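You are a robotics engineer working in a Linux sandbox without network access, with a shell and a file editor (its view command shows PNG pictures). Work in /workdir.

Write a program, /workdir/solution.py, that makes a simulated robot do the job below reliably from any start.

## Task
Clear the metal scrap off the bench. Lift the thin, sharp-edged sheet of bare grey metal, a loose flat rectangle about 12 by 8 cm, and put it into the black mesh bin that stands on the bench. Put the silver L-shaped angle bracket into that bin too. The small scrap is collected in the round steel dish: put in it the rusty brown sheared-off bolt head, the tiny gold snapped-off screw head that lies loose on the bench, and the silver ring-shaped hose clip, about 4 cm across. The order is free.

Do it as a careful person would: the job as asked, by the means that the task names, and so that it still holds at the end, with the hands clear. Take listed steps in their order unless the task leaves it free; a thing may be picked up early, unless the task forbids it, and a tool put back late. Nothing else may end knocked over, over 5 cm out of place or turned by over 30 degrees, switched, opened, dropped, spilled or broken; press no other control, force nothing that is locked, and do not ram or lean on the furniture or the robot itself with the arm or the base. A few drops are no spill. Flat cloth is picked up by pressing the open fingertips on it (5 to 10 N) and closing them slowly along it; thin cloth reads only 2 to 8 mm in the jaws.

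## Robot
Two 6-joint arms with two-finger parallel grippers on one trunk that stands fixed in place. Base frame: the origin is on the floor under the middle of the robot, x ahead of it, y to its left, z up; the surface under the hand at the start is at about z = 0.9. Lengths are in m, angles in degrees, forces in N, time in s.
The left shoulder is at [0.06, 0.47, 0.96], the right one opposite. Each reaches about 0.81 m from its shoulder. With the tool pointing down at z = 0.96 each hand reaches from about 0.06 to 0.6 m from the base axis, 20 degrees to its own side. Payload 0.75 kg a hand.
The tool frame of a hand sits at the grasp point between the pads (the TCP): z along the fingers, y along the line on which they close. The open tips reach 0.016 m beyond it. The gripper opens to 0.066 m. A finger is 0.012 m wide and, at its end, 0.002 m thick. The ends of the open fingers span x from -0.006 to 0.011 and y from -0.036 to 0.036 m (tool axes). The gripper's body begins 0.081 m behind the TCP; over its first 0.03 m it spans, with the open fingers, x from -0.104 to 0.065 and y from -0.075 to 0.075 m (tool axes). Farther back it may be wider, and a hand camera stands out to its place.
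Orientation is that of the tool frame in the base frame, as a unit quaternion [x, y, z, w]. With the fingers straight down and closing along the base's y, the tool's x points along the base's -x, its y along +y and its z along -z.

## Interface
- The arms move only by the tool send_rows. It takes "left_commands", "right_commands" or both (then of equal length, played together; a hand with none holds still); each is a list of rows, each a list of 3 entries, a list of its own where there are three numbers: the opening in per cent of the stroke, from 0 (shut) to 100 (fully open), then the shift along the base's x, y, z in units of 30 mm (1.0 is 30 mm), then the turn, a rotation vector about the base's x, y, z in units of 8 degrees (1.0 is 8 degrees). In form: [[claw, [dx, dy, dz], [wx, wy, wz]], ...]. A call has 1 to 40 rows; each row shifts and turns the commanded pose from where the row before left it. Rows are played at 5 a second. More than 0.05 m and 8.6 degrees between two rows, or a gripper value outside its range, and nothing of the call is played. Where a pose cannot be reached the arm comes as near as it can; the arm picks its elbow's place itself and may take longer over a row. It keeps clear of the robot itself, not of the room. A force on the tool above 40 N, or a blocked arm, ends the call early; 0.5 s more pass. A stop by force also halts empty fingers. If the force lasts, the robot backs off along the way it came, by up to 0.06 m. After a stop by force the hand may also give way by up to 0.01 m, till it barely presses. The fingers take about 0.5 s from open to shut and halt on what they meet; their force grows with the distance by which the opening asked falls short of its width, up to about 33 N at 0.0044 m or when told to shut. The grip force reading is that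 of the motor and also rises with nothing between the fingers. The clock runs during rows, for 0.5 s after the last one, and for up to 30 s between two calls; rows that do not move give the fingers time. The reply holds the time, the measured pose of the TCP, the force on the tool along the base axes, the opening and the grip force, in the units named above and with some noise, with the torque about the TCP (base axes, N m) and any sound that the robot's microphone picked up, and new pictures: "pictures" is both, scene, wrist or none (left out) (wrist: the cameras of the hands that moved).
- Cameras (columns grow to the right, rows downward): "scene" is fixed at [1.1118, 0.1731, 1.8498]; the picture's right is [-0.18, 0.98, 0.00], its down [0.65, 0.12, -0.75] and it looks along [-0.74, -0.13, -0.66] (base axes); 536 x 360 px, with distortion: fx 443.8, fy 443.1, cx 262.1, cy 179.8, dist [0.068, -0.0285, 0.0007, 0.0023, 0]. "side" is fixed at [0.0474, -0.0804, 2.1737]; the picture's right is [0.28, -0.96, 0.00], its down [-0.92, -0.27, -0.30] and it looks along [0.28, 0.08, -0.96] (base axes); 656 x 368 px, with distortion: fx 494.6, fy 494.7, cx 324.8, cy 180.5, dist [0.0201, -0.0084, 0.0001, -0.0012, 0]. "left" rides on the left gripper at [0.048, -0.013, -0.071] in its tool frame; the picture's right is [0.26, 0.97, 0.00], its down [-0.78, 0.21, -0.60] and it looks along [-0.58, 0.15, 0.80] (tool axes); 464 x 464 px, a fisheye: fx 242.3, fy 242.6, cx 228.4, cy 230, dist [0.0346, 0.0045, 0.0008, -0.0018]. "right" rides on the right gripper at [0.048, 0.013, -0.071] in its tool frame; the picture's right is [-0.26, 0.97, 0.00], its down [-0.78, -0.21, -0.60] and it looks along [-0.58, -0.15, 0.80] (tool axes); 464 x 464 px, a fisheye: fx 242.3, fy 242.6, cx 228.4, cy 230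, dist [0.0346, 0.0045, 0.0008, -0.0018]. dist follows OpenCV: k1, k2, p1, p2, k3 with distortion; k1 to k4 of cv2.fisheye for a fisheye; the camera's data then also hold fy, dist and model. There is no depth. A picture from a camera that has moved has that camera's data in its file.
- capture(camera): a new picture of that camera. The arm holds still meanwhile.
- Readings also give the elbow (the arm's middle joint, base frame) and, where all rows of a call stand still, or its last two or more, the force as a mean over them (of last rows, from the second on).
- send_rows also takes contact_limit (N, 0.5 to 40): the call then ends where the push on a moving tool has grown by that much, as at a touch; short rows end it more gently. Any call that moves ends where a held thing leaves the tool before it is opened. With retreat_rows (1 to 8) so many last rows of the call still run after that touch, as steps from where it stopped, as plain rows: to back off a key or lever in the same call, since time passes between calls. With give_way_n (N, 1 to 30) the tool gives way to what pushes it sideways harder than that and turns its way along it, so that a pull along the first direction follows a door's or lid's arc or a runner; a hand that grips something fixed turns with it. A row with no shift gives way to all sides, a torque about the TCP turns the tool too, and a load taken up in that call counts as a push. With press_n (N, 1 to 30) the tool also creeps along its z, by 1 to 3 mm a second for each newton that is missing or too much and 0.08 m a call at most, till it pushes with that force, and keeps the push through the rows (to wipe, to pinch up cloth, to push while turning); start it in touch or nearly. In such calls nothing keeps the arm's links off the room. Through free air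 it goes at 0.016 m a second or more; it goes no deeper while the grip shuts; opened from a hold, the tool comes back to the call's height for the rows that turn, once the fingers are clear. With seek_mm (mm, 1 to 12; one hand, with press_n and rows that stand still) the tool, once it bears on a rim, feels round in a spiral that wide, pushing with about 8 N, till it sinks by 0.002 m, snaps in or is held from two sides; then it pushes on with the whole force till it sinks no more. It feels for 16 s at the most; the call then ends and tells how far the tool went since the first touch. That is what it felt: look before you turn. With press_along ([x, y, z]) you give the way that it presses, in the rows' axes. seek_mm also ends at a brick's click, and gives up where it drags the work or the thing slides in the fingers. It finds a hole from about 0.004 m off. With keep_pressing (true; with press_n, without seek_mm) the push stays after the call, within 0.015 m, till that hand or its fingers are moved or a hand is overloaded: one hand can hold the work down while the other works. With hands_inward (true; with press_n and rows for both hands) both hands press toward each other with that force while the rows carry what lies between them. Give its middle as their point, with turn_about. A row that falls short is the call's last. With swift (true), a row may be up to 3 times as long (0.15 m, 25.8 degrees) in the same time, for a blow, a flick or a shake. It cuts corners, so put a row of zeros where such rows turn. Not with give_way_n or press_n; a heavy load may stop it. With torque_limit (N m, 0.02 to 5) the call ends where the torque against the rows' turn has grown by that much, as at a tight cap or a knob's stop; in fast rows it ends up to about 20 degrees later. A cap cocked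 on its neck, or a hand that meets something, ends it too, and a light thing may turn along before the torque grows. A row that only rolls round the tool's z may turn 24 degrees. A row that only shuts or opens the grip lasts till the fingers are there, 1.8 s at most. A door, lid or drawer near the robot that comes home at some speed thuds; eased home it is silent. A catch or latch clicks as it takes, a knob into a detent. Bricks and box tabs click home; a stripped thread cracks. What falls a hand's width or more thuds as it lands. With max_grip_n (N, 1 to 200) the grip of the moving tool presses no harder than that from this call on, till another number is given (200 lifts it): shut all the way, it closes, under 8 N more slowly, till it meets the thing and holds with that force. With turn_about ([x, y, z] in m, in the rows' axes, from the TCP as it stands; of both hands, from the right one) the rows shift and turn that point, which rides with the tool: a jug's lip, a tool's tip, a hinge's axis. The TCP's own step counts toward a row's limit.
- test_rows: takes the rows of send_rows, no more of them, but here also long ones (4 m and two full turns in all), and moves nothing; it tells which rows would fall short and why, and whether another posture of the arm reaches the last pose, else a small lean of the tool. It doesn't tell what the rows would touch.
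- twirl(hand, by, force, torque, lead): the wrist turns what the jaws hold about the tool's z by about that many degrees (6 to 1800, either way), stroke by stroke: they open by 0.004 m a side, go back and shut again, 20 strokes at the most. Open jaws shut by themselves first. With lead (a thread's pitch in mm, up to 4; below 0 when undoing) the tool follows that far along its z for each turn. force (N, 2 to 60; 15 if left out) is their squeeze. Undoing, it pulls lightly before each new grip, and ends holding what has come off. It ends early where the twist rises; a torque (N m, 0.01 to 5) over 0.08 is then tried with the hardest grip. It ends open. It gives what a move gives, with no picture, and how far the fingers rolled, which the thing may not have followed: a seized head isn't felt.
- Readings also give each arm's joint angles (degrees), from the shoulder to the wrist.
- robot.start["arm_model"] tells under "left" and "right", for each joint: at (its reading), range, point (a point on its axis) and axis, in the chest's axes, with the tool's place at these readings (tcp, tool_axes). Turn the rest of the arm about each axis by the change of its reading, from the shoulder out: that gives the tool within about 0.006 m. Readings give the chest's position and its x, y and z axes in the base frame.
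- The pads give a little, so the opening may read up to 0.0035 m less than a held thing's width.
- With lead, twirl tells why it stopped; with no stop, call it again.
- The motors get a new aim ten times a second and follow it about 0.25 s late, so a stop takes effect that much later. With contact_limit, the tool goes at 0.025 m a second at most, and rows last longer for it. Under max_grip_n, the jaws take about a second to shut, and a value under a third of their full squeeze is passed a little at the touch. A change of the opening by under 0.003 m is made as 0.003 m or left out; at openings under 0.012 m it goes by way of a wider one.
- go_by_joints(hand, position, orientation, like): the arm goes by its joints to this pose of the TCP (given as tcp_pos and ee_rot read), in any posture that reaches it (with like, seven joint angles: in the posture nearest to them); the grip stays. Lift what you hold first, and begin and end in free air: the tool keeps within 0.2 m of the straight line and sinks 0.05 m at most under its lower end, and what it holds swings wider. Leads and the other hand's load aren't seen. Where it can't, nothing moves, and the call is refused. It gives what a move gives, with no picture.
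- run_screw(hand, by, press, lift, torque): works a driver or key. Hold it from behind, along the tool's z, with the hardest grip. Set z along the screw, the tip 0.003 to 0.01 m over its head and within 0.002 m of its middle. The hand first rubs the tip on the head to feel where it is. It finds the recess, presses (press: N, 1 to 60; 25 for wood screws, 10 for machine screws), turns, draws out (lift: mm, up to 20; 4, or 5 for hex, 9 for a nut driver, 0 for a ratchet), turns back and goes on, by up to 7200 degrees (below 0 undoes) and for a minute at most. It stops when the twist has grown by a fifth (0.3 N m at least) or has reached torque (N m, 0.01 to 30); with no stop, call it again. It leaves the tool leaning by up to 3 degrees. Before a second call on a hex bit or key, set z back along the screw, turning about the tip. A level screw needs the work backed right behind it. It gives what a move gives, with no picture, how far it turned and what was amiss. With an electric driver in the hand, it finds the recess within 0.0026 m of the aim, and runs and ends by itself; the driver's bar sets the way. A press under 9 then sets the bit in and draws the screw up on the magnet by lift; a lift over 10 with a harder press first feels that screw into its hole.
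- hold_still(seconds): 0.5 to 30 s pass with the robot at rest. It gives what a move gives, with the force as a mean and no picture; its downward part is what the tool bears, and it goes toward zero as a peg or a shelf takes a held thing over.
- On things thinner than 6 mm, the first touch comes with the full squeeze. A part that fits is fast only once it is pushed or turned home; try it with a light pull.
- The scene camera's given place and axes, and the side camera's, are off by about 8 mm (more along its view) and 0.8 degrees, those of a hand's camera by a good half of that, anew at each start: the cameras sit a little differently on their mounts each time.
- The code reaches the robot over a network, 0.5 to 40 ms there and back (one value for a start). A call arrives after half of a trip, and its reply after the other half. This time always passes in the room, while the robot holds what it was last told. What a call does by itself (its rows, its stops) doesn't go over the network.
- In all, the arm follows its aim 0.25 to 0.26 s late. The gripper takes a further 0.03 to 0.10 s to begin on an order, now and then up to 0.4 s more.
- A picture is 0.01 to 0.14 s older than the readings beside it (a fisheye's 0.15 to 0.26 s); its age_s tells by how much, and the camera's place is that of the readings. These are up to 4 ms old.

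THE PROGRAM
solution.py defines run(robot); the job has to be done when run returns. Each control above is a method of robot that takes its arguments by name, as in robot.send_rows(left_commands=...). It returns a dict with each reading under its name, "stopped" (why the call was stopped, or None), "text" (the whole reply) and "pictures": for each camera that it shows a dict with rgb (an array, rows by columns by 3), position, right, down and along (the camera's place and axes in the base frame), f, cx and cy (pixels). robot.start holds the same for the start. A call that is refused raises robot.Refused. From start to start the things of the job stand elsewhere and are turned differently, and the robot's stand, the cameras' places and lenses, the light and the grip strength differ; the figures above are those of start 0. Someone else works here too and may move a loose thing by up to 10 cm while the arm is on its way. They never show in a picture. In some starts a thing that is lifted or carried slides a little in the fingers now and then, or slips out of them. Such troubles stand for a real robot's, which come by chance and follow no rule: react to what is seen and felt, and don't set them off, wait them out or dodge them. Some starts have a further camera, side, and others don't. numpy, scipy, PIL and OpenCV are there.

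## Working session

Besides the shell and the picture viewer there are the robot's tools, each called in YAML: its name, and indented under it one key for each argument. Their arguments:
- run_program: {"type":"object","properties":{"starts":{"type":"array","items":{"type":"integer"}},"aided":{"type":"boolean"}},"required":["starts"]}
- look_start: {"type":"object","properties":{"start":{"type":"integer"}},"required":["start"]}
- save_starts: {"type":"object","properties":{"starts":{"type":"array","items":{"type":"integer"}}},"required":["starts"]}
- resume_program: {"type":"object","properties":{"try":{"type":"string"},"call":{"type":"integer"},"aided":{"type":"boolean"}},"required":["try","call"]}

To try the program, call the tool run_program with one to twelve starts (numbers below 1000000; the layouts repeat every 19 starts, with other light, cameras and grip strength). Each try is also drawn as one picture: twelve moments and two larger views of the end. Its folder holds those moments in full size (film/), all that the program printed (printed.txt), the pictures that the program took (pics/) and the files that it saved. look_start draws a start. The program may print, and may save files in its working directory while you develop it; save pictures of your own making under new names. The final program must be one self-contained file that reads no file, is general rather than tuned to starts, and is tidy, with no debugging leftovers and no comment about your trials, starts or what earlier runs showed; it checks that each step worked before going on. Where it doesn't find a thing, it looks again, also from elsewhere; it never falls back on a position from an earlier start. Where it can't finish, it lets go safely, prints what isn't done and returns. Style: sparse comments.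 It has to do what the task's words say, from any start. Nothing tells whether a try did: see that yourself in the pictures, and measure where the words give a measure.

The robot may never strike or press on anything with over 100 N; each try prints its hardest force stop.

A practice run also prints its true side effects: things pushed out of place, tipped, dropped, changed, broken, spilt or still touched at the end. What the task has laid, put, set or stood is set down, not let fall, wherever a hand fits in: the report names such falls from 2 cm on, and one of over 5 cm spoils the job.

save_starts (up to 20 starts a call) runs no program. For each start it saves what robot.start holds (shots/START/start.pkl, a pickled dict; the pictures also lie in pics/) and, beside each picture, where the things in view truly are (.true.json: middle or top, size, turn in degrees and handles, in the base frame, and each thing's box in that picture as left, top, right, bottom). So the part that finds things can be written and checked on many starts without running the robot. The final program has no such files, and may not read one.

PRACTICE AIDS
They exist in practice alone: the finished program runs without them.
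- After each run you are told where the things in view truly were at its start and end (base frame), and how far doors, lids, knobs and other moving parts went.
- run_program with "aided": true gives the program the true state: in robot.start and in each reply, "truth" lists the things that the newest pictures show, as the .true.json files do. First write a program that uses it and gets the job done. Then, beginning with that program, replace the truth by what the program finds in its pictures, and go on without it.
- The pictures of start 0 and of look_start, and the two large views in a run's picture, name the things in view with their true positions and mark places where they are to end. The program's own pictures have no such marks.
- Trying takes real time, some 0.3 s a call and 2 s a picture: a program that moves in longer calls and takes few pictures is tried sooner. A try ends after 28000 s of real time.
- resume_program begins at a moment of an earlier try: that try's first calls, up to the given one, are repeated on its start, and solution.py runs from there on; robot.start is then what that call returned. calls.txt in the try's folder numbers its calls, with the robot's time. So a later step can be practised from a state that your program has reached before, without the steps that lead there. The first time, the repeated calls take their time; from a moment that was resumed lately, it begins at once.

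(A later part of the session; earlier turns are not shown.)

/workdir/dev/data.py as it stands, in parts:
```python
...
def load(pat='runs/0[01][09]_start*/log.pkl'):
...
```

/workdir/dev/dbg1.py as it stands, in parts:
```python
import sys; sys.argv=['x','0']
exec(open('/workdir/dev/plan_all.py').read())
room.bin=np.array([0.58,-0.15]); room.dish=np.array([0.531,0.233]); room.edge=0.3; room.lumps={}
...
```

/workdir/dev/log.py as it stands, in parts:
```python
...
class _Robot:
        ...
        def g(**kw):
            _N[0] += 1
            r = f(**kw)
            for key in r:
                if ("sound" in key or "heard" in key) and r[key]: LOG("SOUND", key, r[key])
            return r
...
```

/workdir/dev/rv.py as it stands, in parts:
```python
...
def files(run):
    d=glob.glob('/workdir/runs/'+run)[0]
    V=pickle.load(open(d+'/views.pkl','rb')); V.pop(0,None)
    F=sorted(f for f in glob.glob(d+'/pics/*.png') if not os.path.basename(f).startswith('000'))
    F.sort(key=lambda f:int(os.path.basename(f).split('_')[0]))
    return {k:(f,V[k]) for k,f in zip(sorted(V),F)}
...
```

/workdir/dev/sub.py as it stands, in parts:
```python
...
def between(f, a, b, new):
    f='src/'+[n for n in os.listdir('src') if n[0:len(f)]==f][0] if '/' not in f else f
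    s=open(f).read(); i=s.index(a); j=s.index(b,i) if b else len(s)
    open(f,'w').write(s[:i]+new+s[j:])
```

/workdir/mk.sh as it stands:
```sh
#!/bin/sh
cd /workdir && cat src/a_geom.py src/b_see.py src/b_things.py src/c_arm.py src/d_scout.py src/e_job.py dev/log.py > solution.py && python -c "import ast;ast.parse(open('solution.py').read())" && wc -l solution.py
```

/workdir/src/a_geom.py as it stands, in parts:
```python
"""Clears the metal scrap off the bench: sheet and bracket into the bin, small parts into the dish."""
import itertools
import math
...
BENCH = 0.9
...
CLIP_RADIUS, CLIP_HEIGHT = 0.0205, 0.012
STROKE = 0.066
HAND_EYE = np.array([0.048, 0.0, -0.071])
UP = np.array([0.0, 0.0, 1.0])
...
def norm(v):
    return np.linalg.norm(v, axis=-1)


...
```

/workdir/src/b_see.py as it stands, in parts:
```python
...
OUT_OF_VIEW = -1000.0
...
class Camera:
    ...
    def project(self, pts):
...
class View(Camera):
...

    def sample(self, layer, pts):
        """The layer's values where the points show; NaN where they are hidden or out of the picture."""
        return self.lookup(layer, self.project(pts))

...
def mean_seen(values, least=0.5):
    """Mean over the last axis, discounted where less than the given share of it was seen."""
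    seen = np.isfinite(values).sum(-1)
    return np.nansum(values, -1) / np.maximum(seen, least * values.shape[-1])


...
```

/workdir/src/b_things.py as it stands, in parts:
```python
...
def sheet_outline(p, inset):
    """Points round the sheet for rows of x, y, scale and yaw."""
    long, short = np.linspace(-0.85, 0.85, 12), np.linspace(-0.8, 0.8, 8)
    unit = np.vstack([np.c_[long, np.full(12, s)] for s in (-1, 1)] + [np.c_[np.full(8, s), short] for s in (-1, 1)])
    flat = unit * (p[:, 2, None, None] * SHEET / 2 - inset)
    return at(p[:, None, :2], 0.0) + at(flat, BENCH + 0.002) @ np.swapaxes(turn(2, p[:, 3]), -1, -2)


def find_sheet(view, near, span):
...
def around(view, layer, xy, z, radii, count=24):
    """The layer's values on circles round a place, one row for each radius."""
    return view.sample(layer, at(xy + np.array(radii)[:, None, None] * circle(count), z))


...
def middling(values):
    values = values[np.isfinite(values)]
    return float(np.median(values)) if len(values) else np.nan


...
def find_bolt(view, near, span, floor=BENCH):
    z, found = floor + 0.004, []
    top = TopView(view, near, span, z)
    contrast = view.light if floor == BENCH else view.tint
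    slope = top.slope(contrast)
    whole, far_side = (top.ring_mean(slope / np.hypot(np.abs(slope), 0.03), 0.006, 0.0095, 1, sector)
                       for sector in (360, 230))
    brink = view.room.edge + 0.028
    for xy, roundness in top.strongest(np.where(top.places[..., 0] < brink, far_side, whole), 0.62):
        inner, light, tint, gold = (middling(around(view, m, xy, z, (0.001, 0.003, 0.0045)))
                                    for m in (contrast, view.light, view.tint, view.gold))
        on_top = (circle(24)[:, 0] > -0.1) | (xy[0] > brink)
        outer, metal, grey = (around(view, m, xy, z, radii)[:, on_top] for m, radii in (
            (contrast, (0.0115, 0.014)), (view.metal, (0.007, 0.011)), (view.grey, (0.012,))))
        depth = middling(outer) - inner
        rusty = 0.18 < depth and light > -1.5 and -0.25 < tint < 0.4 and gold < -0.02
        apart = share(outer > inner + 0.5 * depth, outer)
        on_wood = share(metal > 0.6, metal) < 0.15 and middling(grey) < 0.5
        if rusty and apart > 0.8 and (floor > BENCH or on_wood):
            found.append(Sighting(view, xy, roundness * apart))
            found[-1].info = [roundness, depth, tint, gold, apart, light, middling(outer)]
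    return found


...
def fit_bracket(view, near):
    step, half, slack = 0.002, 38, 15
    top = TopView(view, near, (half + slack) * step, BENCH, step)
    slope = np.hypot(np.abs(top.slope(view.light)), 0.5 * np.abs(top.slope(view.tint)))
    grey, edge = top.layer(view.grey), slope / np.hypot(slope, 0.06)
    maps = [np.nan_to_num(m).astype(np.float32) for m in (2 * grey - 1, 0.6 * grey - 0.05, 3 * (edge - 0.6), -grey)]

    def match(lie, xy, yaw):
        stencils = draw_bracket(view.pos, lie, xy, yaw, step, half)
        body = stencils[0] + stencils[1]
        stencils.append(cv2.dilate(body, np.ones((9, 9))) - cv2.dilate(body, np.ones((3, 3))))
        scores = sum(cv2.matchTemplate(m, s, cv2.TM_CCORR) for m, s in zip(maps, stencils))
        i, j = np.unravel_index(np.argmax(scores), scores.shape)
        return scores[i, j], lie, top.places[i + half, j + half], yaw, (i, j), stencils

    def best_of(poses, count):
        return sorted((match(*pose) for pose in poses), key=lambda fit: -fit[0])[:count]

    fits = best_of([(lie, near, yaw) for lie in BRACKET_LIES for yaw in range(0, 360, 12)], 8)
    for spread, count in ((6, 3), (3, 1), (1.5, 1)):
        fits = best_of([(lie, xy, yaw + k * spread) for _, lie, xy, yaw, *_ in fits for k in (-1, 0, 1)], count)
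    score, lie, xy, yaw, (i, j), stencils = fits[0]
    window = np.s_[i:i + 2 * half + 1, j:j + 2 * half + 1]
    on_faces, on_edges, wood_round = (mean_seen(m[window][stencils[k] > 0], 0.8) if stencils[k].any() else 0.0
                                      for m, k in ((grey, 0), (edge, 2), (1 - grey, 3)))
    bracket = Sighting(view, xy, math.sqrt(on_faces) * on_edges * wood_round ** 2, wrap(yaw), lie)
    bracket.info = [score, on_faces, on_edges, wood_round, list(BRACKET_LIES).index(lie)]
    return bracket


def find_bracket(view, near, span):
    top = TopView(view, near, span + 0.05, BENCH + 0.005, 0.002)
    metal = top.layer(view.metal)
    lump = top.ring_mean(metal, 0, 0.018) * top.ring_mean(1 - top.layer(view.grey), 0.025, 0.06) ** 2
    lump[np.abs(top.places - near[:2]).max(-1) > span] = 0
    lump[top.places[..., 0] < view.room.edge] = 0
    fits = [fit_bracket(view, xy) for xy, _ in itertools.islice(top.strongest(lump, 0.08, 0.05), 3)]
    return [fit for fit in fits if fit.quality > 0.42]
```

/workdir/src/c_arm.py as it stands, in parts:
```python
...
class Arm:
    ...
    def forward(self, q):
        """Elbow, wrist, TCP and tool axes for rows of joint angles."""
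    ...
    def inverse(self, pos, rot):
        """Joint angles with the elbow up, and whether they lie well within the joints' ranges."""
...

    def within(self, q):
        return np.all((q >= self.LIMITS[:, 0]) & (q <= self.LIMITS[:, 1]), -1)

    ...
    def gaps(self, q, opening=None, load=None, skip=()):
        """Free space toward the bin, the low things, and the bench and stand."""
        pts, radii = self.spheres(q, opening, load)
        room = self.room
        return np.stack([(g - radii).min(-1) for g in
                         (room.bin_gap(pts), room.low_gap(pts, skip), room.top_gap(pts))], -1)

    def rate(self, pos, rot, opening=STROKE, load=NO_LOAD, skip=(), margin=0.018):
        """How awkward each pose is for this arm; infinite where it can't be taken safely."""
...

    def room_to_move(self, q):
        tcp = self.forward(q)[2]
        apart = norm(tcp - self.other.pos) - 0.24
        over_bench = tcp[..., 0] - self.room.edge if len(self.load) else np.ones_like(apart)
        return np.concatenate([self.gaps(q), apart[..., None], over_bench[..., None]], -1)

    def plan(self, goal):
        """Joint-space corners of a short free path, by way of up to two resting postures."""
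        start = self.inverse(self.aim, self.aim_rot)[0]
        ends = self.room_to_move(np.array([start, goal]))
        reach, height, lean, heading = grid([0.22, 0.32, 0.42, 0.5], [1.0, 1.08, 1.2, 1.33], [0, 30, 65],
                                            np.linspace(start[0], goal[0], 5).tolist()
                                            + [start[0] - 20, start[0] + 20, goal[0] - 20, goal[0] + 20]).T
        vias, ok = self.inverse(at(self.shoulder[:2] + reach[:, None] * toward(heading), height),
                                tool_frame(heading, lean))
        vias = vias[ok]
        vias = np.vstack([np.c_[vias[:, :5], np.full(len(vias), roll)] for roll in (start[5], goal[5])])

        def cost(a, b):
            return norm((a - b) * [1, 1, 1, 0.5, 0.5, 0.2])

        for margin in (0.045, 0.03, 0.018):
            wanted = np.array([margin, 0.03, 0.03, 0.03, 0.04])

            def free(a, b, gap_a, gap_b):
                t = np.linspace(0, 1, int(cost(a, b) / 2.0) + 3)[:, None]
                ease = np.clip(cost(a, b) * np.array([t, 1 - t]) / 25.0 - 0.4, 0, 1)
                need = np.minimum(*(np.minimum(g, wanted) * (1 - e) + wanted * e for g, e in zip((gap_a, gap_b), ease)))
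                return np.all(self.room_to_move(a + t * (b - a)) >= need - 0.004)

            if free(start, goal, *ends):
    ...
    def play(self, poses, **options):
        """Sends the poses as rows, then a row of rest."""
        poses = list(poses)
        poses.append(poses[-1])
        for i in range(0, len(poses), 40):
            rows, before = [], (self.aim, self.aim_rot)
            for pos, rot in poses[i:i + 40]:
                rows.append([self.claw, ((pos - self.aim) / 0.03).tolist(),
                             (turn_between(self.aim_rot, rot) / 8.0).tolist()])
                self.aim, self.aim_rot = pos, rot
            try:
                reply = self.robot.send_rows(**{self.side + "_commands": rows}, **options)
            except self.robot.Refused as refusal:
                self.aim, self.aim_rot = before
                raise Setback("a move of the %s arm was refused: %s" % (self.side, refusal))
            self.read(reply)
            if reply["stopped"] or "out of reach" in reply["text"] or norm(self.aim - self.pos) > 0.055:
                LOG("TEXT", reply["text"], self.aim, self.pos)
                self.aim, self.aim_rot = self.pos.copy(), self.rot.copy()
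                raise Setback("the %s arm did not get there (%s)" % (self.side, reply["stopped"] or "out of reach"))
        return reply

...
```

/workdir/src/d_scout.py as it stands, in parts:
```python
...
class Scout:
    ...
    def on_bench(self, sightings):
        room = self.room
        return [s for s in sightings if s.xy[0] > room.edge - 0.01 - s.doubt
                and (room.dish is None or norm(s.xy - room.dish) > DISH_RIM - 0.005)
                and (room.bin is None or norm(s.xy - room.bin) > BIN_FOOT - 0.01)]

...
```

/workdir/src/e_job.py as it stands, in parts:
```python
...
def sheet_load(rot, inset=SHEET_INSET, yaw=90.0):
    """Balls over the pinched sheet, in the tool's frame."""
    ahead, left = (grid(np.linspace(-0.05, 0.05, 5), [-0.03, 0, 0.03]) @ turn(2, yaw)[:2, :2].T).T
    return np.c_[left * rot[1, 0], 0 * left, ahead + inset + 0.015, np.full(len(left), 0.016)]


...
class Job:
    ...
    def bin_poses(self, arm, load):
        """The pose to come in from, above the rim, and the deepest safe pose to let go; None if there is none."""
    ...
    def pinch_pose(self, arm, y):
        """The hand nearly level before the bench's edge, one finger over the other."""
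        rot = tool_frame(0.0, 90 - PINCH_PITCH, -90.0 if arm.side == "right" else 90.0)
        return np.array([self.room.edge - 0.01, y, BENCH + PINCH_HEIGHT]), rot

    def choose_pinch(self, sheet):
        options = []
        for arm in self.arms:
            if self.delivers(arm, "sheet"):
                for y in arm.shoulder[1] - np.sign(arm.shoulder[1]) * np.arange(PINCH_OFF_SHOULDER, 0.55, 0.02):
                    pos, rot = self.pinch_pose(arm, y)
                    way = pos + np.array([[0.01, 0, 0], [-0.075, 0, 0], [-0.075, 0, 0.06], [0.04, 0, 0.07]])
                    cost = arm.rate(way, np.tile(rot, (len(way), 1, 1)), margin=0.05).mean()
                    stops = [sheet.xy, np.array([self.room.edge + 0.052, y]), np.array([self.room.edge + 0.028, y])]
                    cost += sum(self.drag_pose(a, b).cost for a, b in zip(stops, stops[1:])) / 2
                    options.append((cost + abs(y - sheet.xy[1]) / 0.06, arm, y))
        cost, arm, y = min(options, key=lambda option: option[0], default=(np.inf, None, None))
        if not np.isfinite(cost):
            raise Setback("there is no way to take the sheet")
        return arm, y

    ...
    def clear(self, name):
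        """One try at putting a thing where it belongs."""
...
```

```bash
cd /workdir && python - <<'EOF'
import sys; sys.path.insert(0,'/workdir/dev'); from sub import *
sub('b_t','''        rusty = 0.18 < depth and light > -1.5 and -0.25 < tint < 0.4 and gold < -0.02
''','''        rusty = 0.18 < depth and light > -1.5 and -0.25 < tint < 0.4 and -0.25 < gold < -0.02
        core, rim = (middling(outer) - middling(around(view, contrast, xy, z, (r,))) for r in (0.0015, 0.0055))
''')
sub('b_t','''(floor > BENCH or on_wood):''','''(floor > BENCH or (on_wood and rim > 0.55 * core)):''')
sub('b_t','''def find_bracket(view, near, span):
''','''def find_bracket(view, near, span):
    for sheet in find_sheet(view, near, span + 0.08):
        view = view.without(sheet_outline(np.array([[*sheet.xy, 1, sheet.yaw]]), -0.004)[0])
''')
sub('b_t','''    on_faces, on_edges, wood_round = (mean_seen(m[window][stencils[k] > 0], 0.8) if stencils[k].any() else 0.0
                                      for m, k in ((grey, 0), (edge, 2), (1 - grey, 3)))''','''    on_faces, on_edges, wood_round = (mean_seen(m[window][stencils[k] > 0], least) if stencils[k].any() else 0.0
                                      for m, k, least in ((grey, 0, 0.8), (edge, 2, 0.8), (1 - grey, 3, 0.7)))''')
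sub('b_see','''    def sample(self, layer, pts):''','''    def without(self, pts):
        """The same picture with the area that the points span left out."""
        view, uv = copy.copy(self), self.project(pts)
        outline = cv2.convexHull(uv[uv[:, 0] > OUT_OF_VIEW].astype(np.int32))
        view.clear = cv2.fillConvexPoly(self.clear.copy(), outline, 0)
        return view

    def sample(self, layer, pts):''')
sub('a','import itertools','import copy\nimport itertools')
sub('d','''        return [s for s in sightings if s.xy[0] > room.edge - 0.01 - s.doubt
''','''        return [s for s in sightings if s.xy[0] > room.edge - 0.01 - s.doubt
                and any(norm(s.xy - arm.shoulder[:2]) < REACH for arm in self.arms)
''')
sub('a','STROKE = 0.066\n','STROKE, REACH = 0.066, 0.72\n')
sub('c','''        poses = list(poses)
''','''        poses = [(self.unstretched(pos, rot), rot) for pos, rot in poses]
''')
sub('c','''    def within(self, q):''','''    def unstretched(self, pos, rot):
        """The place itself, or the nearest one that the arm is long enough for."""
        a, b, c = self.lengths
        w = pos - c * rot[:, 2] - self.shoulder
        return pos - w * max(0.0, 1 - (a + b - 0.004) / norm(w))

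    def within(self, q):''')
EOF
cd dev; cat plan_all.py | head -40; cat > t16.py <<'EOF'
from rv import *
import warnings; warnings.simplefilter('ignore')
F=files('018_start139')
for k in (197,208,233,240):
    v=view(F[k]); print(k,[(s.xy,round(s.quality,2),round(s.yaw),np.round(s.info,2)) for s in find_bracket(v,v.hand[0],0.15)])
F=files('018_start137')
for k in F:
    if 280<k<330: print(k,F[k][1]['hand'] and F[k][1]['hand'][0],F[k][1]['room'])
EOF
python t16.py
```

```text
import pickle,json,glob,sys,time,numpy as np
src=''.join(open('/workdir/src/'+f).read() for f in('a_geom.py','b_see.py','b_things.py','c_arm.py','d_scout.py','e_job.py'))
def LOG(*a): pass
exec(src)
np.set_printoptions(suppress=True,linewidth=200,precision=2)
NAMES=dict(sheet='box cover plate',bin='waste paper basket',bracket='angle bracket',bolt='sheared bolt head',dish='steel parts dish',screw='snapped screw head',clip='hose clip')
class R: pass
class Stop(Exception): pass
def lean(rot): return round(float(np.degrees(np.arccos(-rot[2,2]))))
for k in map(int,sys.argv[1:]) if sys.argv[1:] else range(19):
    r=R(); r.start=pickle.load(open(f'/workdir/shots/{k}/start.pkl','rb'))
    T={}
    for f in glob.glob(f'/workdir/shots/{k}/pics/*.true.json'):
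        d=json.load(open(f)); d=d if isinstance(d,list) else d['things']
        for t in d:
            for a,n in NAMES.items():
                if t['name']==n: T[a]=t
    t0=time.time()
    job=Job(r); job.scout.begin(); room=job.room
    out=[k,round(time.time()-t0,1)]
    room.bin=np.array(T['bin']['centre'][:2]); room.dish=np.array(T['dish']['centre'][:2]); room.edge=T['sheet']['centre'][0]-0.13
    v=job.scout.sample_views[job.arms[0]]
    for n in FINDERS:
        y=T[n].get('yaw',T[n].get('turn',0))
        job.scout.set_lead(n,Sighting(v,T[n]['centre'],1.0,y+{'clip':-90}.get(n,0),'flat' if n=='bracket' else None))
    def go(self,pos,rot):
        c=self.plan(self.inverse(pos,rot)[0]); out.append(f'[{self.side[0]} {pos} l{lean(rot)} q{self.inverse(pos,rot)[0].round()} n{len(c)}]'); raise Stop
    Arm.go=go
    for f in():
        try: f()
        except Stop: pass
    for n in FINDERS:
        if n=='sheet':
            job.room.lumps={}
            a,y=job.choose_pinch(job.scout.leads[n]); out.append(f'pinch {a.side[0]} {y:.2f}')
            e,l,rot=job.bin_poses(a,sheet_load(job.pinch_pose(a,0)[1])); out.append(f'z{l[2]:.2f} l{lean(rot)}')
        else:
            g=job.choose_grasp(n); out.append(f'{n} {g.arm.side[0]}{g.cost:.1f}/{lean(g.rot)*int(np.sign(-g.rot[2,0]))}{"" if job.delivers(g.arm,n) else " RELAY"}')
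    print(*out,round(time.time()-t0,1))
197 [(array([ 0.455, -0.35 ]), np.float64(0.77), -164, array([396.51,   0.88,   0.82,   1.  ,   0.  ]))]
208 [(array([ 0.454, -0.357]), np.float64(0.89), -168, array([457.38,   0.91,   0.94,   1.  ,   0.  ]))]
233 [(array([ 0.448, -0.36 ]), np.float64(0.72), -177, array([422.7 ,   0.78,   0.83,   0.99,   0.  ]))]
240 [(array([ 0.448, -0.353]), np.float64(0.68), -174, array([334.9 ,   0.7 ,   0.81,   1.  ,   0.  ]))]
297 [ 0.29  -0.188  0.916] {'bin': array([ 0.553, -0.173]), 'dish': array([0.544, 0.228]), 'edge': np.float64(0.2931567183281152), 'lumps': {}}
301 [ 0.289 -0.19   0.916] {'bin': array([ 0.553, -0.173]), 'dish': array([0.544, 0.228]), 'edge': np.float64(0.2931567183281152), 'lumps': {}}
305 None {'bin': array([ 0.553, -0.173]), 'dish': array([0.544, 0.228]), 'edge': np.float64(0.2931567183281152), 'lumps': {}}
```

```bash
cd /workdir/dev; cat > t19.py <<'EOF'
from rv import *
def LOG(*a): pass
class R: pass
r=R(); r.start=pickle.load(open('/workdir/shots/4/start.pkl','rb'))
job=Job(r); F=files('018_start137'); d=F[301][1]
job.room.__dict__.update(d['room']); arm=job.arms[1]
pos,rot=job.pinch_pose(arm,-0.19)
for dz in (0.04,0.05,0.06):
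    arm.aim=np.array([0.289+0.04,-0.19,0.9+dz+0.04]); arm.aim_rot=rot; arm.pos=arm.aim.copy(); arm.width=0.003
    arm.load=sheet_load(rot,0.0177,-89)
    e,l,R_=job.bin_poses(arm,arm.load)
    s=arm.inverse(arm.aim,rot); g=arm.inverse(e+0.01*UP,R_)
    print(e,l,s,g,arm.room_to_move(np.array([s[0],g[0]])))
    try: print(np.array(arm.plan(g[0])))
    except Setback as x: print(x)
EOF
python t19.py
```

```text
[ 0.505 -0.202  1.328] [ 0.545 -0.178  1.247] (array([ 75.261,   6.977, 132.738, -93.352,  71.367,  48.707]), np.True_) (array([31.058, 11.742, 37.455,  0.   , 70.803, -0.   ]), np.True_) [[0.03  0.309 0.05  0.444 0.036]
 [0.096 0.451 0.331 0.485 0.212]]
no free path for the right arm
[ 0.505 -0.202  1.328] [ 0.545 -0.178  1.247] (array([ 75.261,   5.332, 132.25 , -92.631,  71.256,  46.459]), np.True_) (array([31.058, 11.742, 37.455,  0.   , 70.803, -0.   ]), np.True_) [[0.03  0.31  0.06  0.441 0.036]
 [0.096 0.451 0.331 0.485 0.212]]
no free path for the right arm
[ 0.505 -0.202  1.328] [ 0.545 -0.178  1.247] (array([ 75.261,   3.751, 131.693, -91.904,  71.171,  44.202]), np.True_) (array([31.058, 11.742, 37.455,  0.   , 70.803, -0.   ]), np.True_) [[0.029 0.311 0.068 0.439 0.036]
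 [0.096 0.451 0.331 0.485 0.212]]
no free path for the right arm
```

```bash
cd /workdir && python - <<'EOF'
import sys; sys.path.insert(0,'/workdir/dev'); from sub import *
between('c','    def room_to_move','    def plan(','''    def room_to_move(self, q):
        """The gaps, the distance to the other hand, and how far a load is in over the bench."""
        _, _, tcp, rot = self.forward(q)
        apart = norm(tcp - self.other.pos) - 0.24
        over_bench = np.ones_like(apart)
        if len(self.load):
            over_bench = (tcp + rot @ self.load[:, :3].mean(0))[..., 0] - self.room.edge
        return np.concatenate([self.gaps(q), apart[..., None], over_bench[..., None]], -1)

''')
sub('c','''        for margin in (0.045, 0.03, 0.018):
            wanted = np.array([margin, 0.03, 0.03, 0.03, 0.04])''','''        for margin, over_bench in ((0.045, 0.05), (0.03, 0.05), (0.025, 0.025), (0.018, -1.0)):
            wanted = np.array([margin, 0.03, 0.03, 0.03, over_bench])''')
sub('e','''                    cost = arm.rate(way, np.tile(rot, (len(way), 1, 1)), margin=0.05).mean()''','''                    cost = arm.rate(way, np.tile(rot, (len(way), 1, 1)), load=sheet_load(rot), margin=0.025).mean()''')
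EOF
cd dev; python t19.py; time python plan_all.py
```

```text
[ 0.505 -0.202  1.328] [ 0.545 -0.178  1.247] (array([ 75.261,   6.977, 132.738, -93.352,  71.367,  48.707]), np.True_) (array([31.058, 11.742, 37.455,  0.   , 70.803, -0.   ]), np.True_) [[0.03  0.309 0.05  0.444 0.068]
 [0.096 0.451 0.331 0.485 0.236]]
[[ 75.261   6.977 132.738 -93.352  71.367  48.707]
 [ 64.21    0.51   58.357   0.     56.133  -0.   ]
 [ 31.058  11.742  37.455   0.     70.803  -0.   ]]
[ 0.505 -0.202  1.328] [ 0.545 -0.178  1.247] (array([ 75.261,   5.332, 132.25 , -92.631,  71.256,  46.459]), np.True_) (array([31.058, 11.742, 37.455,  0.   , 70.803, -0.   ]), np.True_) [[0.03  0.31  0.06  0.441 0.068]
 [0.096 0.451 0.331 0.485 0.236]]
[[ 75.261   5.332 132.25  -92.631  71.256  46.459]
 [ 64.21    0.51   58.357   0.     56.133  -0.   ]
 [ 31.058  11.742  37.455   0.     70.803  -0.   ]]
[ 0.505 -0.202  1.328] [ 0.545 -0.178  1.247] (array([ 75.261,   3.751, 131.693, -91.904,  71.171,  44.202]), np.True_) (array([31.058, 11.742, 37.455,  0.   , 70.803, -0.   ]), np.True_) [[0.029 0.311 0.068 0.439 0.068]
 [0.096 0.451 0.331 0.485 0.236]]
[[ 75.261   3.751 131.693 -91.904  71.171  44.202]
 [ 53.16  -22.534 107.819  -0.     29.714  -0.   ]
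 [ 42.109   0.51   58.357   0.     56.133  -0.   ]
 [ 31.058  11.742  37.455   0.     70.803  -0.   ]]
0 6.4 clip l1.5/0 bolt l0.3/0 screw l3.2/20 bracket r2.4/0 pinch r -0.18 z1.23 l60 8.4
1 5.2 clip l3.8/0 bolt l0.2/0 screw l0.3/0 bracket r7.9/-30 pinch r -0.18 z1.25 l60 6.6
2 4.1 clip l0.8/0 bolt l0.2/0 screw l3.4/-20 bracket r0.5/0 pinch r -0.18 z1.25 l60 5.6
3 8.0 clip l5.1/-10 bolt l0.0/0 screw l2.7/-20 bracket r0.8/0 RELAY pinch l -0.08 z1.23 l60 9.3
4 7.0 clip l0.9/0 bolt l0.9/10 screw l0.5/0 bracket r1.0/0 pinch r -0.18 z1.23 l60 8.6
5 5.1 clip l0.6/0 bolt l0.1/0 screw l1.9/10 bracket r1.6/0 pinch r -0.18 z1.23 l60 7.1
6 6.6 clip l3.4/-10 bolt l0.1/0 screw l2.1/10 bracket r2.0/-10 pinch r -0.18 z1.25 l60 8.1
7 5.7 clip l4.7/-20 bolt l0.1/0 screw l0.3/0 bracket r0.7/0 RELAY pinch l -0.08 z1.26 l70 7.0
8 6.1 clip l2.2/10 bolt l0.2/0 screw l6.0/-30 bracket r0.2/0 pinch r -0.18 z1.23 l60 7.5
9 6.1 clip l0.6/0 bolt l0.2/0 screw r2.3/-10 RELAY bracket r1.2/0 pinch r -0.18 z1.23 l60 8.8
10 6.7 clip l0.6/0 bolt l0.1/0 screw l7.7/-40 bracket r1.0/0 pinch l -0.08 z1.23 l60 7.8
11 7.8 clip l2.1/0 bolt l0.1/0 screw l0.1/0 bracket r1.1/0 RELAY pinch l -0.08 z1.23 l60 8.9
12 7.6 clip l5.5/20 bolt l0.3/0 screw l1.3/0 bracket r1.2/0 pinch r -0.18 z1.23 l60 10.0
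13 8.3 clip l1.4/0 bolt l0.2/0 screw l11.9/-40 bracket r3.9/-20 pinch r -0.18 z1.25 l60 11.0
14 4.6 clip l0.7/0 bolt l0.1/0 screw l3.9/-20 bracket r1.1/0 pinch r -0.18 z1.23 l60 6.3
15 7.3 clip l2.0/10 bolt l1.1/10 screw l2.8/10 bracket r0.0/0 pinch r -0.18 z1.23 l60 9.0
16 4.3 clip l3.6/20 bolt l0.1/0 screw l2.8/20 bracket r0.3/0 pinch r -0.18 z1.23 l60 6.2
17 4.2 clip l3.1/20 bolt l0.9/0 screw l5.7/-30 bracket r0.7/0 RELAY pinch l -0.08 z1.26 l70 5.0
18 6.6 clip l1.2/0 bolt l0.5/0 screw l2.1/10 bracket r1.0/0 RELAY pinch l -0.08 z1.25 l60 7.6<string>:491: RuntimeWarning: invalid value encountered in divide
<string>:467: RuntimeWarning: invalid value encountered in divide

real	2m30.068s
user	1m57.546s
sys	0m4.698s
```

```bash
cd /workdir && ./mk.sh && cat > dev/f.sh <<'EOF'
#!/bin/sh
# f.sh run before after : context of setbacks
grep -v " feel \|check bin" /workdir/runs/$1/log.txt | grep "^[0-9]" | grep -B${2:-6} -A${3:-4} "PRINT Set" | cut -c1-170
EOF
chmod +x dev/f.sh
```

```text
1645 solution.py
```

run_program:
  starts: [151,190,191,193,194,196,199,200,202,203,206,208]

```text
start 151: the program ran to its end; ended at 472 s after 350 calls; force stops 0; side effects: none; picture: runs/019_start151/film.png
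truly, at the start (base frame, m): box cover plate middle [0.38, -0.12, 0.901], turned -90.0 degrees; waste paper basket middle [0.53, 0.1, 1.045], turned -90.0 degrees; angle bracket middle [0.459, -0.278, 0.925], turned 56.0 degrees; sheared bolt head middle [0.255, 0.357, 0.905], turned -8.0 degrees; steel parts dish middle [0.5, 0.37, 0.921], turned -90.0 degrees; snapped screw head middle [0.257, 0.148, 0.904], turned 48.0 degrees; hose clip middle [0.38, 0.365, 0.906], turned -136.0 degrees; ten millimetre washer middle [0.57, -0.615, 0.901], turned -65.0 degrees; ten millimetre nut middle [0.6, -0.565, 0.904], turned -90.0 degrees
truly, at the end (base frame, m): box cover plate middle [0.55, 0.128, 0.905], turned 52.0 degrees; waste paper basket middle [0.53, 0.101, 1.045], turned -90.0 degrees; angle bracket middle [0.486, 0.174, 0.921], turned 77.0 degrees; sheared bolt head middle [0.475, 0.393, 0.919], turned -7.0 degrees; steel parts dish middle [0.5, 0.37, 0.921], turned -90.0 degrees; hose clip middle [0.38, 0.368, 0.906], turned -122.0 degrees; ten millimetre washer middle [0.57, -0.615, 0.901], turned -65.0 degrees; ten millimetre nut middle [0.6, -0.565, 0.904], turned -90.0 degrees
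truly, parts that move: clear bit cover turns from 0 (shut) to 200 (open) degrees: 200 at the start, 200 to 200 on the way, 200 at the end; purple case lid turns from 0 (shut) to 191 (open) degrees: 190.6 at the start, 190.6 to 190.6 on the way, 190.6 at the end; gauge spindle turns from 0 (shut) to 122 (open) degrees: 0 at the start, 0 to 0 on the way, 0 at the end; red peak hand turns from 0 (shut) to 124 (open) degrees: 0 at the start, 0 to 0 on the way, 0 at the end
Setback: the left arm did not get there (stopped in row 6 (left hand): the held thing left the tool; the commanded pose is now the measured one).
Setback: the screw is no longer under the hand.
All the scrap is cleared.

start 190: the program ran to its end; ended at 452 s after 343 calls; force stops 0; side effects: none; picture: runs/019_start190/film.png
truly, at the start (base frame, m): box cover plate middle [0.38, -0.42, 0.901], turned -90.0 degrees; waste paper basket middle [0.517, -0.136, 1.045], turned 179.0 degrees; angle bracket middle [0.465, -0.41, 0.925], turned -13.0 degrees; sheared bolt head middle [0.343, 0.09, 0.905], turned -147.0 degrees; steel parts dish middle [0.484, 0.115, 0.921], turned 11.0 degrees; snapped screw head middle [0.26, -0.064, 0.904], turned 51.0 degrees; hose clip middle [0.283, 0.036, 0.906], turned 137.0 degrees
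truly, at the end (base frame, m): box cover plate middle [0.495, -0.113, 0.905], turned -48.0 degrees; waste paper basket middle [0.513, -0.135, 1.045], turned 180.0 degrees; angle bracket middle [0.57, -0.158, 0.929], turned -163.0 degrees; sheared bolt head middle [0.454, 0.129, 0.919], turned -129.0 degrees; steel parts dish middle [0.484, 0.113, 0.921], turned 13.0 degrees; snapped screw head middle [0.458, 0.087, 0.918], turned 94.0 degrees; hose clip middle [0.507, 0.109, 0.92], turned -101.0 degrees
truly, parts that move: purple case lid turns from 0 (shut) to 191 (open) degrees: 190.6 at the start, 190.6 to 190.6 on the way, 190.6 at the end; clear bit cover turns from 0 (shut) to 200 (open) degrees: 200 at the start, 200 to 200 on the way, 200 at the end
Setback: the clip is not where it was seen.
All the scrap is cleared.

start 191: the program ran to its end; ended at 396 s after 316 calls; force stops 0; side effects: none; picture: runs/019_start191/film.png
truly, at the start (base frame, m): box cover plate middle [0.38, -0.32, 0.901], turned -90.0 degrees; waste paper basket middle [0.553, -0.115, 1.045], turned 180.0 degrees; angle bracket middle [0.466, -0.317, 0.925], turned -75.0 degrees; sheared bolt head middle [0.296, 0.21, 0.905], turned 175.0 degrees; steel parts dish middle [0.458, 0.262, 0.921], turned -76.0 degrees; snapped screw head middle [0.317, 0.11, 0.904], turned 31.0 degrees; hose clip middle [0.27, 0.011, 0.906], turned 1.0 degrees
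truly, at the end (base frame, m): box cover plate middle [0.576, -0.106, 0.944], turned -146.0 degrees; waste paper basket middle [0.555, -0.114, 1.045], turned 180.0 degrees; angle bracket middle [0.497, -0.102, 0.921], turned -110.0 degrees; sheared bolt head middle [0.431, 0.28, 0.919], turned 172.0 degrees; steel parts dish middle [0.457, 0.262, 0.921], turned -76.0 degrees; snapped screw head middle [0.43, 0.241, 0.918], turned 33.0 degrees; hose clip middle [0.475, 0.254, 0.92], turned 17.0 degrees
truly, parts that move: purple case lid turns from 0 (shut) to 191 (open) degrees: 190.6 at the start, 190.6 to 190.6 on the way, 190.6 at the end; clear bit cover turns from 0 (shut) to 200 (open) degrees: 200 at the start, 200 to 200 on the way, 200 at the end
All the scrap is cleared.

start 193: the program ran to its end; ended at 480 s after 354 calls; force stops 0; side effects: none; picture: runs/019_start193/film.png
truly, at the start (base frame, m): box cover plate middle [0.38, -0.12, 0.901], turned -90.0 degrees; waste paper basket middle [0.508, 0.127, 1.045], turned -174.0 degrees; angle bracket middle [0.461, -0.289, 0.925], turned 157.0 degrees; sheared bolt head middle [0.363, 0.452, 0.905], turned -68.0 degrees; steel parts dish middle [0.502, 0.377, 0.921], turned -70.0 degrees; snapped screw head middle [0.29, 0.095, 0.904], turned -149.0 degrees; hose clip middle [0.272, 0.211, 0.906], turned -147.0 degrees; ten millimetre washer middle [0.57, -0.615, 0.901], turned -65.0 degrees; ten millimetre nut middle [0.6, -0.565, 0.904], turned -90.0 degrees
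truly, at the end (base frame, m): box cover plate middle [0.55, 0.14, 0.905], turned -39.0 degrees; waste paper basket middle [0.519, 0.121, 1.045], turned -174.0 degrees; angle bracket middle [0.468, 0.111, 0.929], turned 149.0 degrees; sheared bolt head middle [0.477, 0.4, 0.919], turned -88.0 degrees; steel parts dish middle [0.5, 0.377, 0.921], turned -73.0 degrees; hose clip middle [0.518, 0.381, 0.92], turned -108.0 degrees; ten millimetre washer middle [0.57, -0.615, 0.901], turned -65.0 degrees; ten millimetre nut middle [0.6, -0.565, 0.904], turned -90.0 degrees
truly, parts that move: clear bit cover turns from 0 (shut) to 200 (open) degrees: 200 at the start, 200 to 200 on the way, 200 at the end; purple case lid turns from 0 (shut) to 191 (open) degrees: 190.6 at the start, 190.6 to 190.6 on the way, 190.6 at the end; gauge spindle turns from 0 (shut) to 122 (open) degrees: 0 at the start, 0 to 0 on the way, 0 at the end; red peak hand turns from 0 (shut) to 124 (open) degrees: 0 at the start, 0 to 0 on the way, 0 at the end
All the scrap is cleared.

start 194: the program ran to its end; ended at 435 s after 360 calls; force stops 0; side effects: none; picture: runs/019_start194/film.png
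truly, at the start (base frame, m): box cover plate middle [0.43, -0.37, 0.901], turned -90.0 degrees; waste paper basket middle [0.556, -0.174, 1.045], turned 3.0 degrees; angle bracket middle [0.513, -0.444, 0.925], turned 41.0 degrees; sheared bolt head middle [0.449, 0.072, 0.905], turned -77.0 degrees; steel parts dish middle [0.549, 0.228, 0.921], turned 11.0 degrees; snapped screw head middle [0.333, 0.007, 0.904], turned -24.0 degrees; hose clip middle [0.367, 0.071, 0.906], turned 179.0 degrees
truly, at the end (base frame, m): box cover plate middle [0.532, -0.144, 0.907], turned -150.0 degrees; waste paper basket middle [0.556, -0.171, 1.045], turned 2.0 degrees; angle bracket middle [0.579, -0.129, 0.929], turned -130.0 degrees; sheared bolt head middle [0.523, 0.247, 0.919], turned -74.0 degrees; steel parts dish middle [0.549, 0.228, 0.921], turned 11.0 degrees; snapped screw head middle [0.52, 0.207, 0.918], turned -24.0 degrees; hose clip middle [0.566, 0.229, 0.92], turned -148.0 degrees
truly, parts that move: purple case lid turns from 0 (shut) to 191 (open) degrees: 190.6 at the start, 190.6 to 190.6 on the way, 190.6 at the end; clear bit cover turns from 0 (shut) to 200 (open) degrees: 200 at the start, 200 to 200 on the way, 200 at the end; gauge spindle turns from 0 (shut) to 122 (open) degrees: 0 at the start, 0 to 0 on the way, 0 at the end; red peak hand turns from 0 (shut) to 124 (open) degrees: 0 at the start, 0 to 0 on the way, 0 at the end
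All the scrap is cleared.

start 196: the program ran to its end; ended at 500 s after 391 calls; force stops 0; side effects: none; picture: runs/019_start196/film.png
truly, at the start (base frame, m): box cover plate middle [0.38, -0.32, 0.901], turned -90.0 degrees; waste paper basket middle [0.53, -0.1, 1.045], turned -90.0 degrees; angle bracket middle [0.451, -0.339, 0.925], turned -162.0 degrees; sheared bolt head middle [0.382, 0.31, 0.905], turned 115.0 degrees; steel parts dish middle [0.499, 0.243, 0.921], turned -166.0 degrees; snapped screw head middle [0.261, -0.039, 0.904], turned 114.0 degrees; hose clip middle [0.37, 0.224, 0.906], turned -1.0 degrees
truly, at the end (base frame, m): box cover plate middle [0.553, -0.127, 0.905], turned 129.0 degrees; waste paper basket middle [0.531, -0.101, 1.045], turned -90.0 degrees; angle bracket middle [0.495, -0.05, 0.929], turned -104.0 degrees; sheared bolt head middle [0.473, 0.266, 0.919], turned 95.0 degrees; steel parts dish middle [0.499, 0.244, 0.921], turned -166.0 degrees; snapped screw head middle [0.472, 0.224, 0.918], turned 104.0 degrees; hose clip middle [0.526, 0.239, 0.92], turned 54.0 degrees
truly, parts that move: purple case lid turns from 0 (shut) to 191 (open) degrees: 190.6 at the start, 190.6 to 190.6 on the way, 190.6 at the end; clear bit cover turns from 0 (shut) to 200 (open) degrees: 200 at the start, 200 to 200 on the way, 200 at the end
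Setback: the bracket is no longer under the hand.
Setback: the bracket is not where it was seen.
All the scrap is cleared.

start 199: the program ran to its end; ended at 565 s after 412 calls; force stops 0; side effects: none; picture: runs/019_start199/film.png
truly, at the start (base frame, m): box cover plate middle [0.38, -0.42, 0.901], turned -90.0 degrees; waste paper basket middle [0.532, -0.16, 1.045], turned 82.0 degrees; angle bracket middle [0.406, -0.555, 0.925], turned 7.0 degrees; sheared bolt head middle [0.289, 0.234, 0.905], turned 71.0 degrees; steel parts dish middle [0.475, 0.134, 0.921], turned 87.0 degrees; snapped screw head middle [0.29, -0.191, 0.904], turned -30.0 degrees; hose clip middle [0.342, 0.077, 0.906], turned 50.0 degrees
truly, at the end (base frame, m): box cover plate middle [0.541, -0.134, 0.93], turned -119.0 degrees; waste paper basket middle [0.533, -0.159, 1.045], turned 83.0 degrees; angle bracket middle [0.494, -0.092, 0.929], turned 116.0 degrees; sheared bolt head middle [0.446, 0.151, 0.919], turned 90.0 degrees; steel parts dish middle [0.475, 0.133, 0.921], turned 88.0 degrees; snapped screw head middle [0.447, 0.11, 0.918], turned -41.0 degrees; hose clip middle [0.501, 0.127, 0.92], turned 49.0 degrees
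truly, parts that move: clear bit cover turns from 0 (shut) to 200 (open) degrees: 200 at the start, 200 to 200 on the way, 200 at the end; purple case lid turns from 0 (shut) to 191 (open) degrees: 190.6 at the start, 190.6 to 190.6 on the way, 190.6 at the end
All the scrap is cleared.

start 200: the program ran to its end; ended at 450 s after 338 calls; force stops 0; side effects: none; picture: runs/019_start200/film.png
truly, at the start (base frame, m): box cover plate middle [0.38, -0.12, 0.901], turned -90.0 degrees; waste paper basket middle [0.511, 0.094, 1.045], turned 93.0 degrees; angle bracket middle [0.496, -0.237, 0.925], turned -6.0 degrees; sheared bolt head middle [0.32, 0.368, 0.905], turned -12.0 degrees; steel parts dish middle [0.492, 0.338, 0.921], turned -163.0 degrees; snapped screw head middle [0.354, 0.178, 0.904], turned 77.0 degrees; hose clip middle [0.279, 0.28, 0.906], turned 117.0 degrees; ten millimetre washer middle [0.57, -0.615, 0.901], turned -65.0 degrees; ten millimetre nut middle [0.6, -0.565, 0.904], turned -90.0 degrees
truly, at the end (base frame, m): box cover plate middle [0.487, 0.116, 0.907], turned -124.0 degrees; waste paper basket middle [0.51, 0.094, 1.045], turned 93.0 degrees; angle bracket middle [0.537, 0.11, 0.929], turned 140.0 degrees; sheared bolt head middle [0.466, 0.359, 0.919], turned -26.0 degrees; steel parts dish middle [0.491, 0.337, 0.921], turned -163.0 degrees; hose clip middle [0.511, 0.342, 0.92], turned 158.0 degrees; ten millimetre washer middle [0.57, -0.615, 0.901], turned -65.0 degrees; ten millimetre nut middle [0.6, -0.565, 0.904], turned -90.0 degrees
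truly, parts that move: gauge spindle turns from 0 (shut) to 122 (open) degrees: 0 at the start, 0 to 0 on the way, 0 at the end; red peak hand turns from 0 (shut) to 124 (open) degrees: 0 at the start, 0 to 0 on the way, 0 at the end; purple case lid turns from 0 (shut) to 191 (open) degrees: 190.6 at the start, 190.6 to 190.6 on the way, 190.6 at the end; clear bit cover turns from 0 (shut) to 200 (open) degrees: 200 at the start, 200 to 200 on the way, 200 at the end
All the scrap is cleared.

start 202: the program ran to its end; ended at 424 s after 333 calls; force stops 0; side effects: none; picture: runs/019_start202/film.png
truly, at the start (base frame, m): box cover plate middle [0.38, -0.42, 0.901], turned -90.0 degrees; waste paper basket middle [0.53, -0.2, 1.045], turned -90.0 degrees; angle bracket middle [0.405, -0.581, 0.925], turned -41.0 degrees; sheared bolt head middle [0.291, 0.13, 0.905], turned -148.0 degrees; steel parts dish middle [0.455, 0.194, 0.921], turned -39.0 degrees; snapped screw head middle [0.253, 0.014, 0.904], turned -107.0 degrees; hose clip middle [0.443, 0.02, 0.906], turned -58.0 degrees
truly, at the end (base frame, m): box cover plate middle [0.543, -0.23, 0.907], turned 112.0 degrees; waste paper basket middle [0.531, -0.205, 1.045], turned -90.0 degrees; angle bracket middle [0.576, -0.205, 0.929], turned 159.0 degrees; sheared bolt head middle [0.43, 0.213, 0.919], turned -162.0 degrees; steel parts dish middle [0.455, 0.195, 0.921], turned -40.0 degrees; snapped screw head middle [0.43, 0.171, 0.918], turned -107.0 degrees; hose clip middle [0.478, 0.185, 0.92], turned 51.0 degrees
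truly, parts that move: clear bit cover turns from 0 (shut) to 200 (open) degrees: 200 at the start, 200 to 200 on the way, 200 at the end; purple case lid turns from 0 (shut) to 191 (open) degrees: 190.6 at the start, 190.6 to 190.6 on the way, 190.6 at the end; shaft clip slides from 0 (shut) to 2 (open) mm: -0 at the start, -0 to -0 on the way, -0 at the end
All the scrap is cleared.

start 203: the program ran to its end; ended at 2066 s after 1030 calls; force stops 0; side effects: none; picture: runs/019_start203/film.png
truly, at the start (base frame, m): box cover plate middle [0.43, -0.37, 0.901], turned -90.0 degrees; waste paper basket middle [0.58, -0.15, 1.045], turned -90.0 degrees; angle bracket middle [0.509, -0.335, 0.925], turned 19.0 degrees; sheared bolt head middle [0.316, 0.213, 0.905], turned 163.0 degrees; steel parts dish middle [0.531, 0.233, 0.921], turned 26.0 degrees; snapped screw head middle [0.415, -0.118, 0.904], turned 166.0 degrees; hose clip middle [0.438, 0.09, 0.906], turned 171.0 degrees
truly, at the end (base frame, m): box cover plate middle [0.43, -0.37, 0.901], turned -90.0 degrees; waste paper basket middle [0.58, -0.15, 1.045], turned -90.0 degrees; angle bracket middle [0.509, -0.335, 0.925], turned 19.0 degrees; steel parts dish middle [0.531, 0.233, 0.921], turned 27.0 degrees; hose clip middle [0.542, 0.239, 0.92], turned -141.0 degrees
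truly, parts that move: clear bit cover turns from 0 (shut) to 200 (open) degrees: 200 at the start, 200 to 200 on the way, 200 at the end; purple case lid turns from 0 (shut) to 191 (open) degrees: 190.6 at the start, 190.6 to 190.6 on the way, 190.6 at the end; gauge spindle turns from 0 (shut) to 122 (open) degrees: 0 at the start, 0 to 0 on the way, 0 at the end; red peak hand turns from 0 (shut) to 124 (open) degrees: 0 at the start, 0 to 0 on the way, 0 at the end
Setback: the jaws missed the clip.
Setback: the bracket or its container was not found.
Setback: the bracket or its container was not found.
Setback: the bracket or its container was not found.
Setback: the bracket or its container was not found.
Setback: the sheet is not where it was seen.
Setback: the sheet or its container was not found.
Setback: the sheet or its container was not found.
Setback: the sheet or its container was not found.
Setback: the bracket or its container was not found.
Setback: the bracket or its container was not found.
Setback: the bracket or its container was not found.
Setback: the bracket or its container was not found.
Setback: the sheet or its container was not found.
Setback: the sheet or its container was not found.
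Setback: the sheet or its container was not found.
Setback: the sheet or its container was not found.
Not done: bracket, sheet

start 206: the program ran to its end; ended at 377 s after 317 calls; force stops 0; side effects: none; picture: runs/019_start206/film.png
truly, at the start (base frame, m): box cover plate middle [0.43, -0.42, 0.901], turned -90.0 degrees; waste paper basket middle [0.606, -0.248, 1.045], turned 0.0 degrees; angle bracket middle [0.438, -0.559, 0.925], turned 104.0 degrees; sheared bolt head middle [0.408, 0.26, 0.905], turned -40.0 degrees; steel parts dish middle [0.536, 0.184, 0.921], turned -82.0 degrees; snapped screw head middle [0.372, -0.049, 0.904], turned 111.0 degrees; hose clip middle [0.443, 0.015, 0.906], turned -10.0 degrees
truly, at the end (base frame, m): box cover plate middle [0.625, -0.268, 0.905], turned 140.0 degrees; waste paper basket middle [0.607, -0.251, 1.045], turned 0.0 degrees; angle bracket middle [0.686, -0.22, 0.921], turned -19.0 degrees; sheared bolt head middle [0.512, 0.208, 0.919], turned -31.0 degrees; steel parts dish middle [0.537, 0.184, 0.921], turned -82.0 degrees; snapped screw head middle [0.51, 0.167, 0.918], turned 119.0 degrees; hose clip middle [0.563, 0.178, 0.92], turned 34.0 degrees
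truly, parts that move: purple case lid turns from 0 (shut) to 191 (open) degrees: 190.6 at the start, 190.6 to 190.6 on the way, 190.6 at the end; clear bit cover turns from 0 (shut) to 200 (open) degrees: 200 at the start, 200 to 200 on the way, 200 at the end
All the scrap is cleared.

start 208: the program ran to its end; ended at 530 s after 374 calls; force stops 0; side effects: none; picture: runs/019_start208/film.png
truly, at the start (base frame, m): box cover plate middle [0.38, -0.12, 0.901], turned -90.0 degrees; waste paper basket middle [0.53, 0.1, 1.045], turned -90.0 degrees; angle bracket middle [0.459, -0.278, 0.925], turned 56.0 degrees; sheared bolt head middle [0.255, 0.357, 0.905], turned -8.0 degrees; steel parts dish middle [0.5, 0.37, 0.921], turned -90.0 degrees; snapped screw head middle [0.257, 0.148, 0.904], turned 48.0 degrees; hose clip middle [0.38, 0.365, 0.906], turned -136.0 degrees; ten millimetre washer middle [0.57, -0.615, 0.901], turned -65.0 degrees; ten millimetre nut middle [0.6, -0.565, 0.904], turned -90.0 degrees
truly, at the end (base frame, m): box cover plate middle [0.559, 0.112, 0.905], turned -42.0 degrees; waste paper basket middle [0.531, 0.1, 1.045], turned -90.0 degrees; angle bracket middle [0.486, 0.175, 0.921], turned 83.0 degrees; sheared bolt head middle [0.475, 0.392, 0.919], turned 1.0 degrees; steel parts dish middle [0.5, 0.371, 0.921], turned -91.0 degrees; hose clip middle [0.516, 0.374, 0.92], turned -144.0 degrees; ten millimetre washer middle [0.57, -0.615, 0.901], turned -65.0 degrees; ten millimetre nut middle [0.6, -0.565, 0.904], turned -90.0 degrees
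truly, parts that move: gauge spindle turns from 0 (shut) to 122 (open) degrees: 0 at the start, 0 to 0 on the way, 0 at the end; red peak hand turns from 0 (shut) to 124 (open) degrees: 0 at the start, 0 to 0 on the way, 0 at the end; clear bit cover turns from 0 (shut) to 200 (open) degrees: 200 at the start, 200 to 200 on the way, 200 at the end; purple case lid turns from 0 (shut) to 191 (open) degrees: 190.6 at the start, 190.6 to 190.6 on the way, 190.6 at the end
All the scrap is cleared.
```

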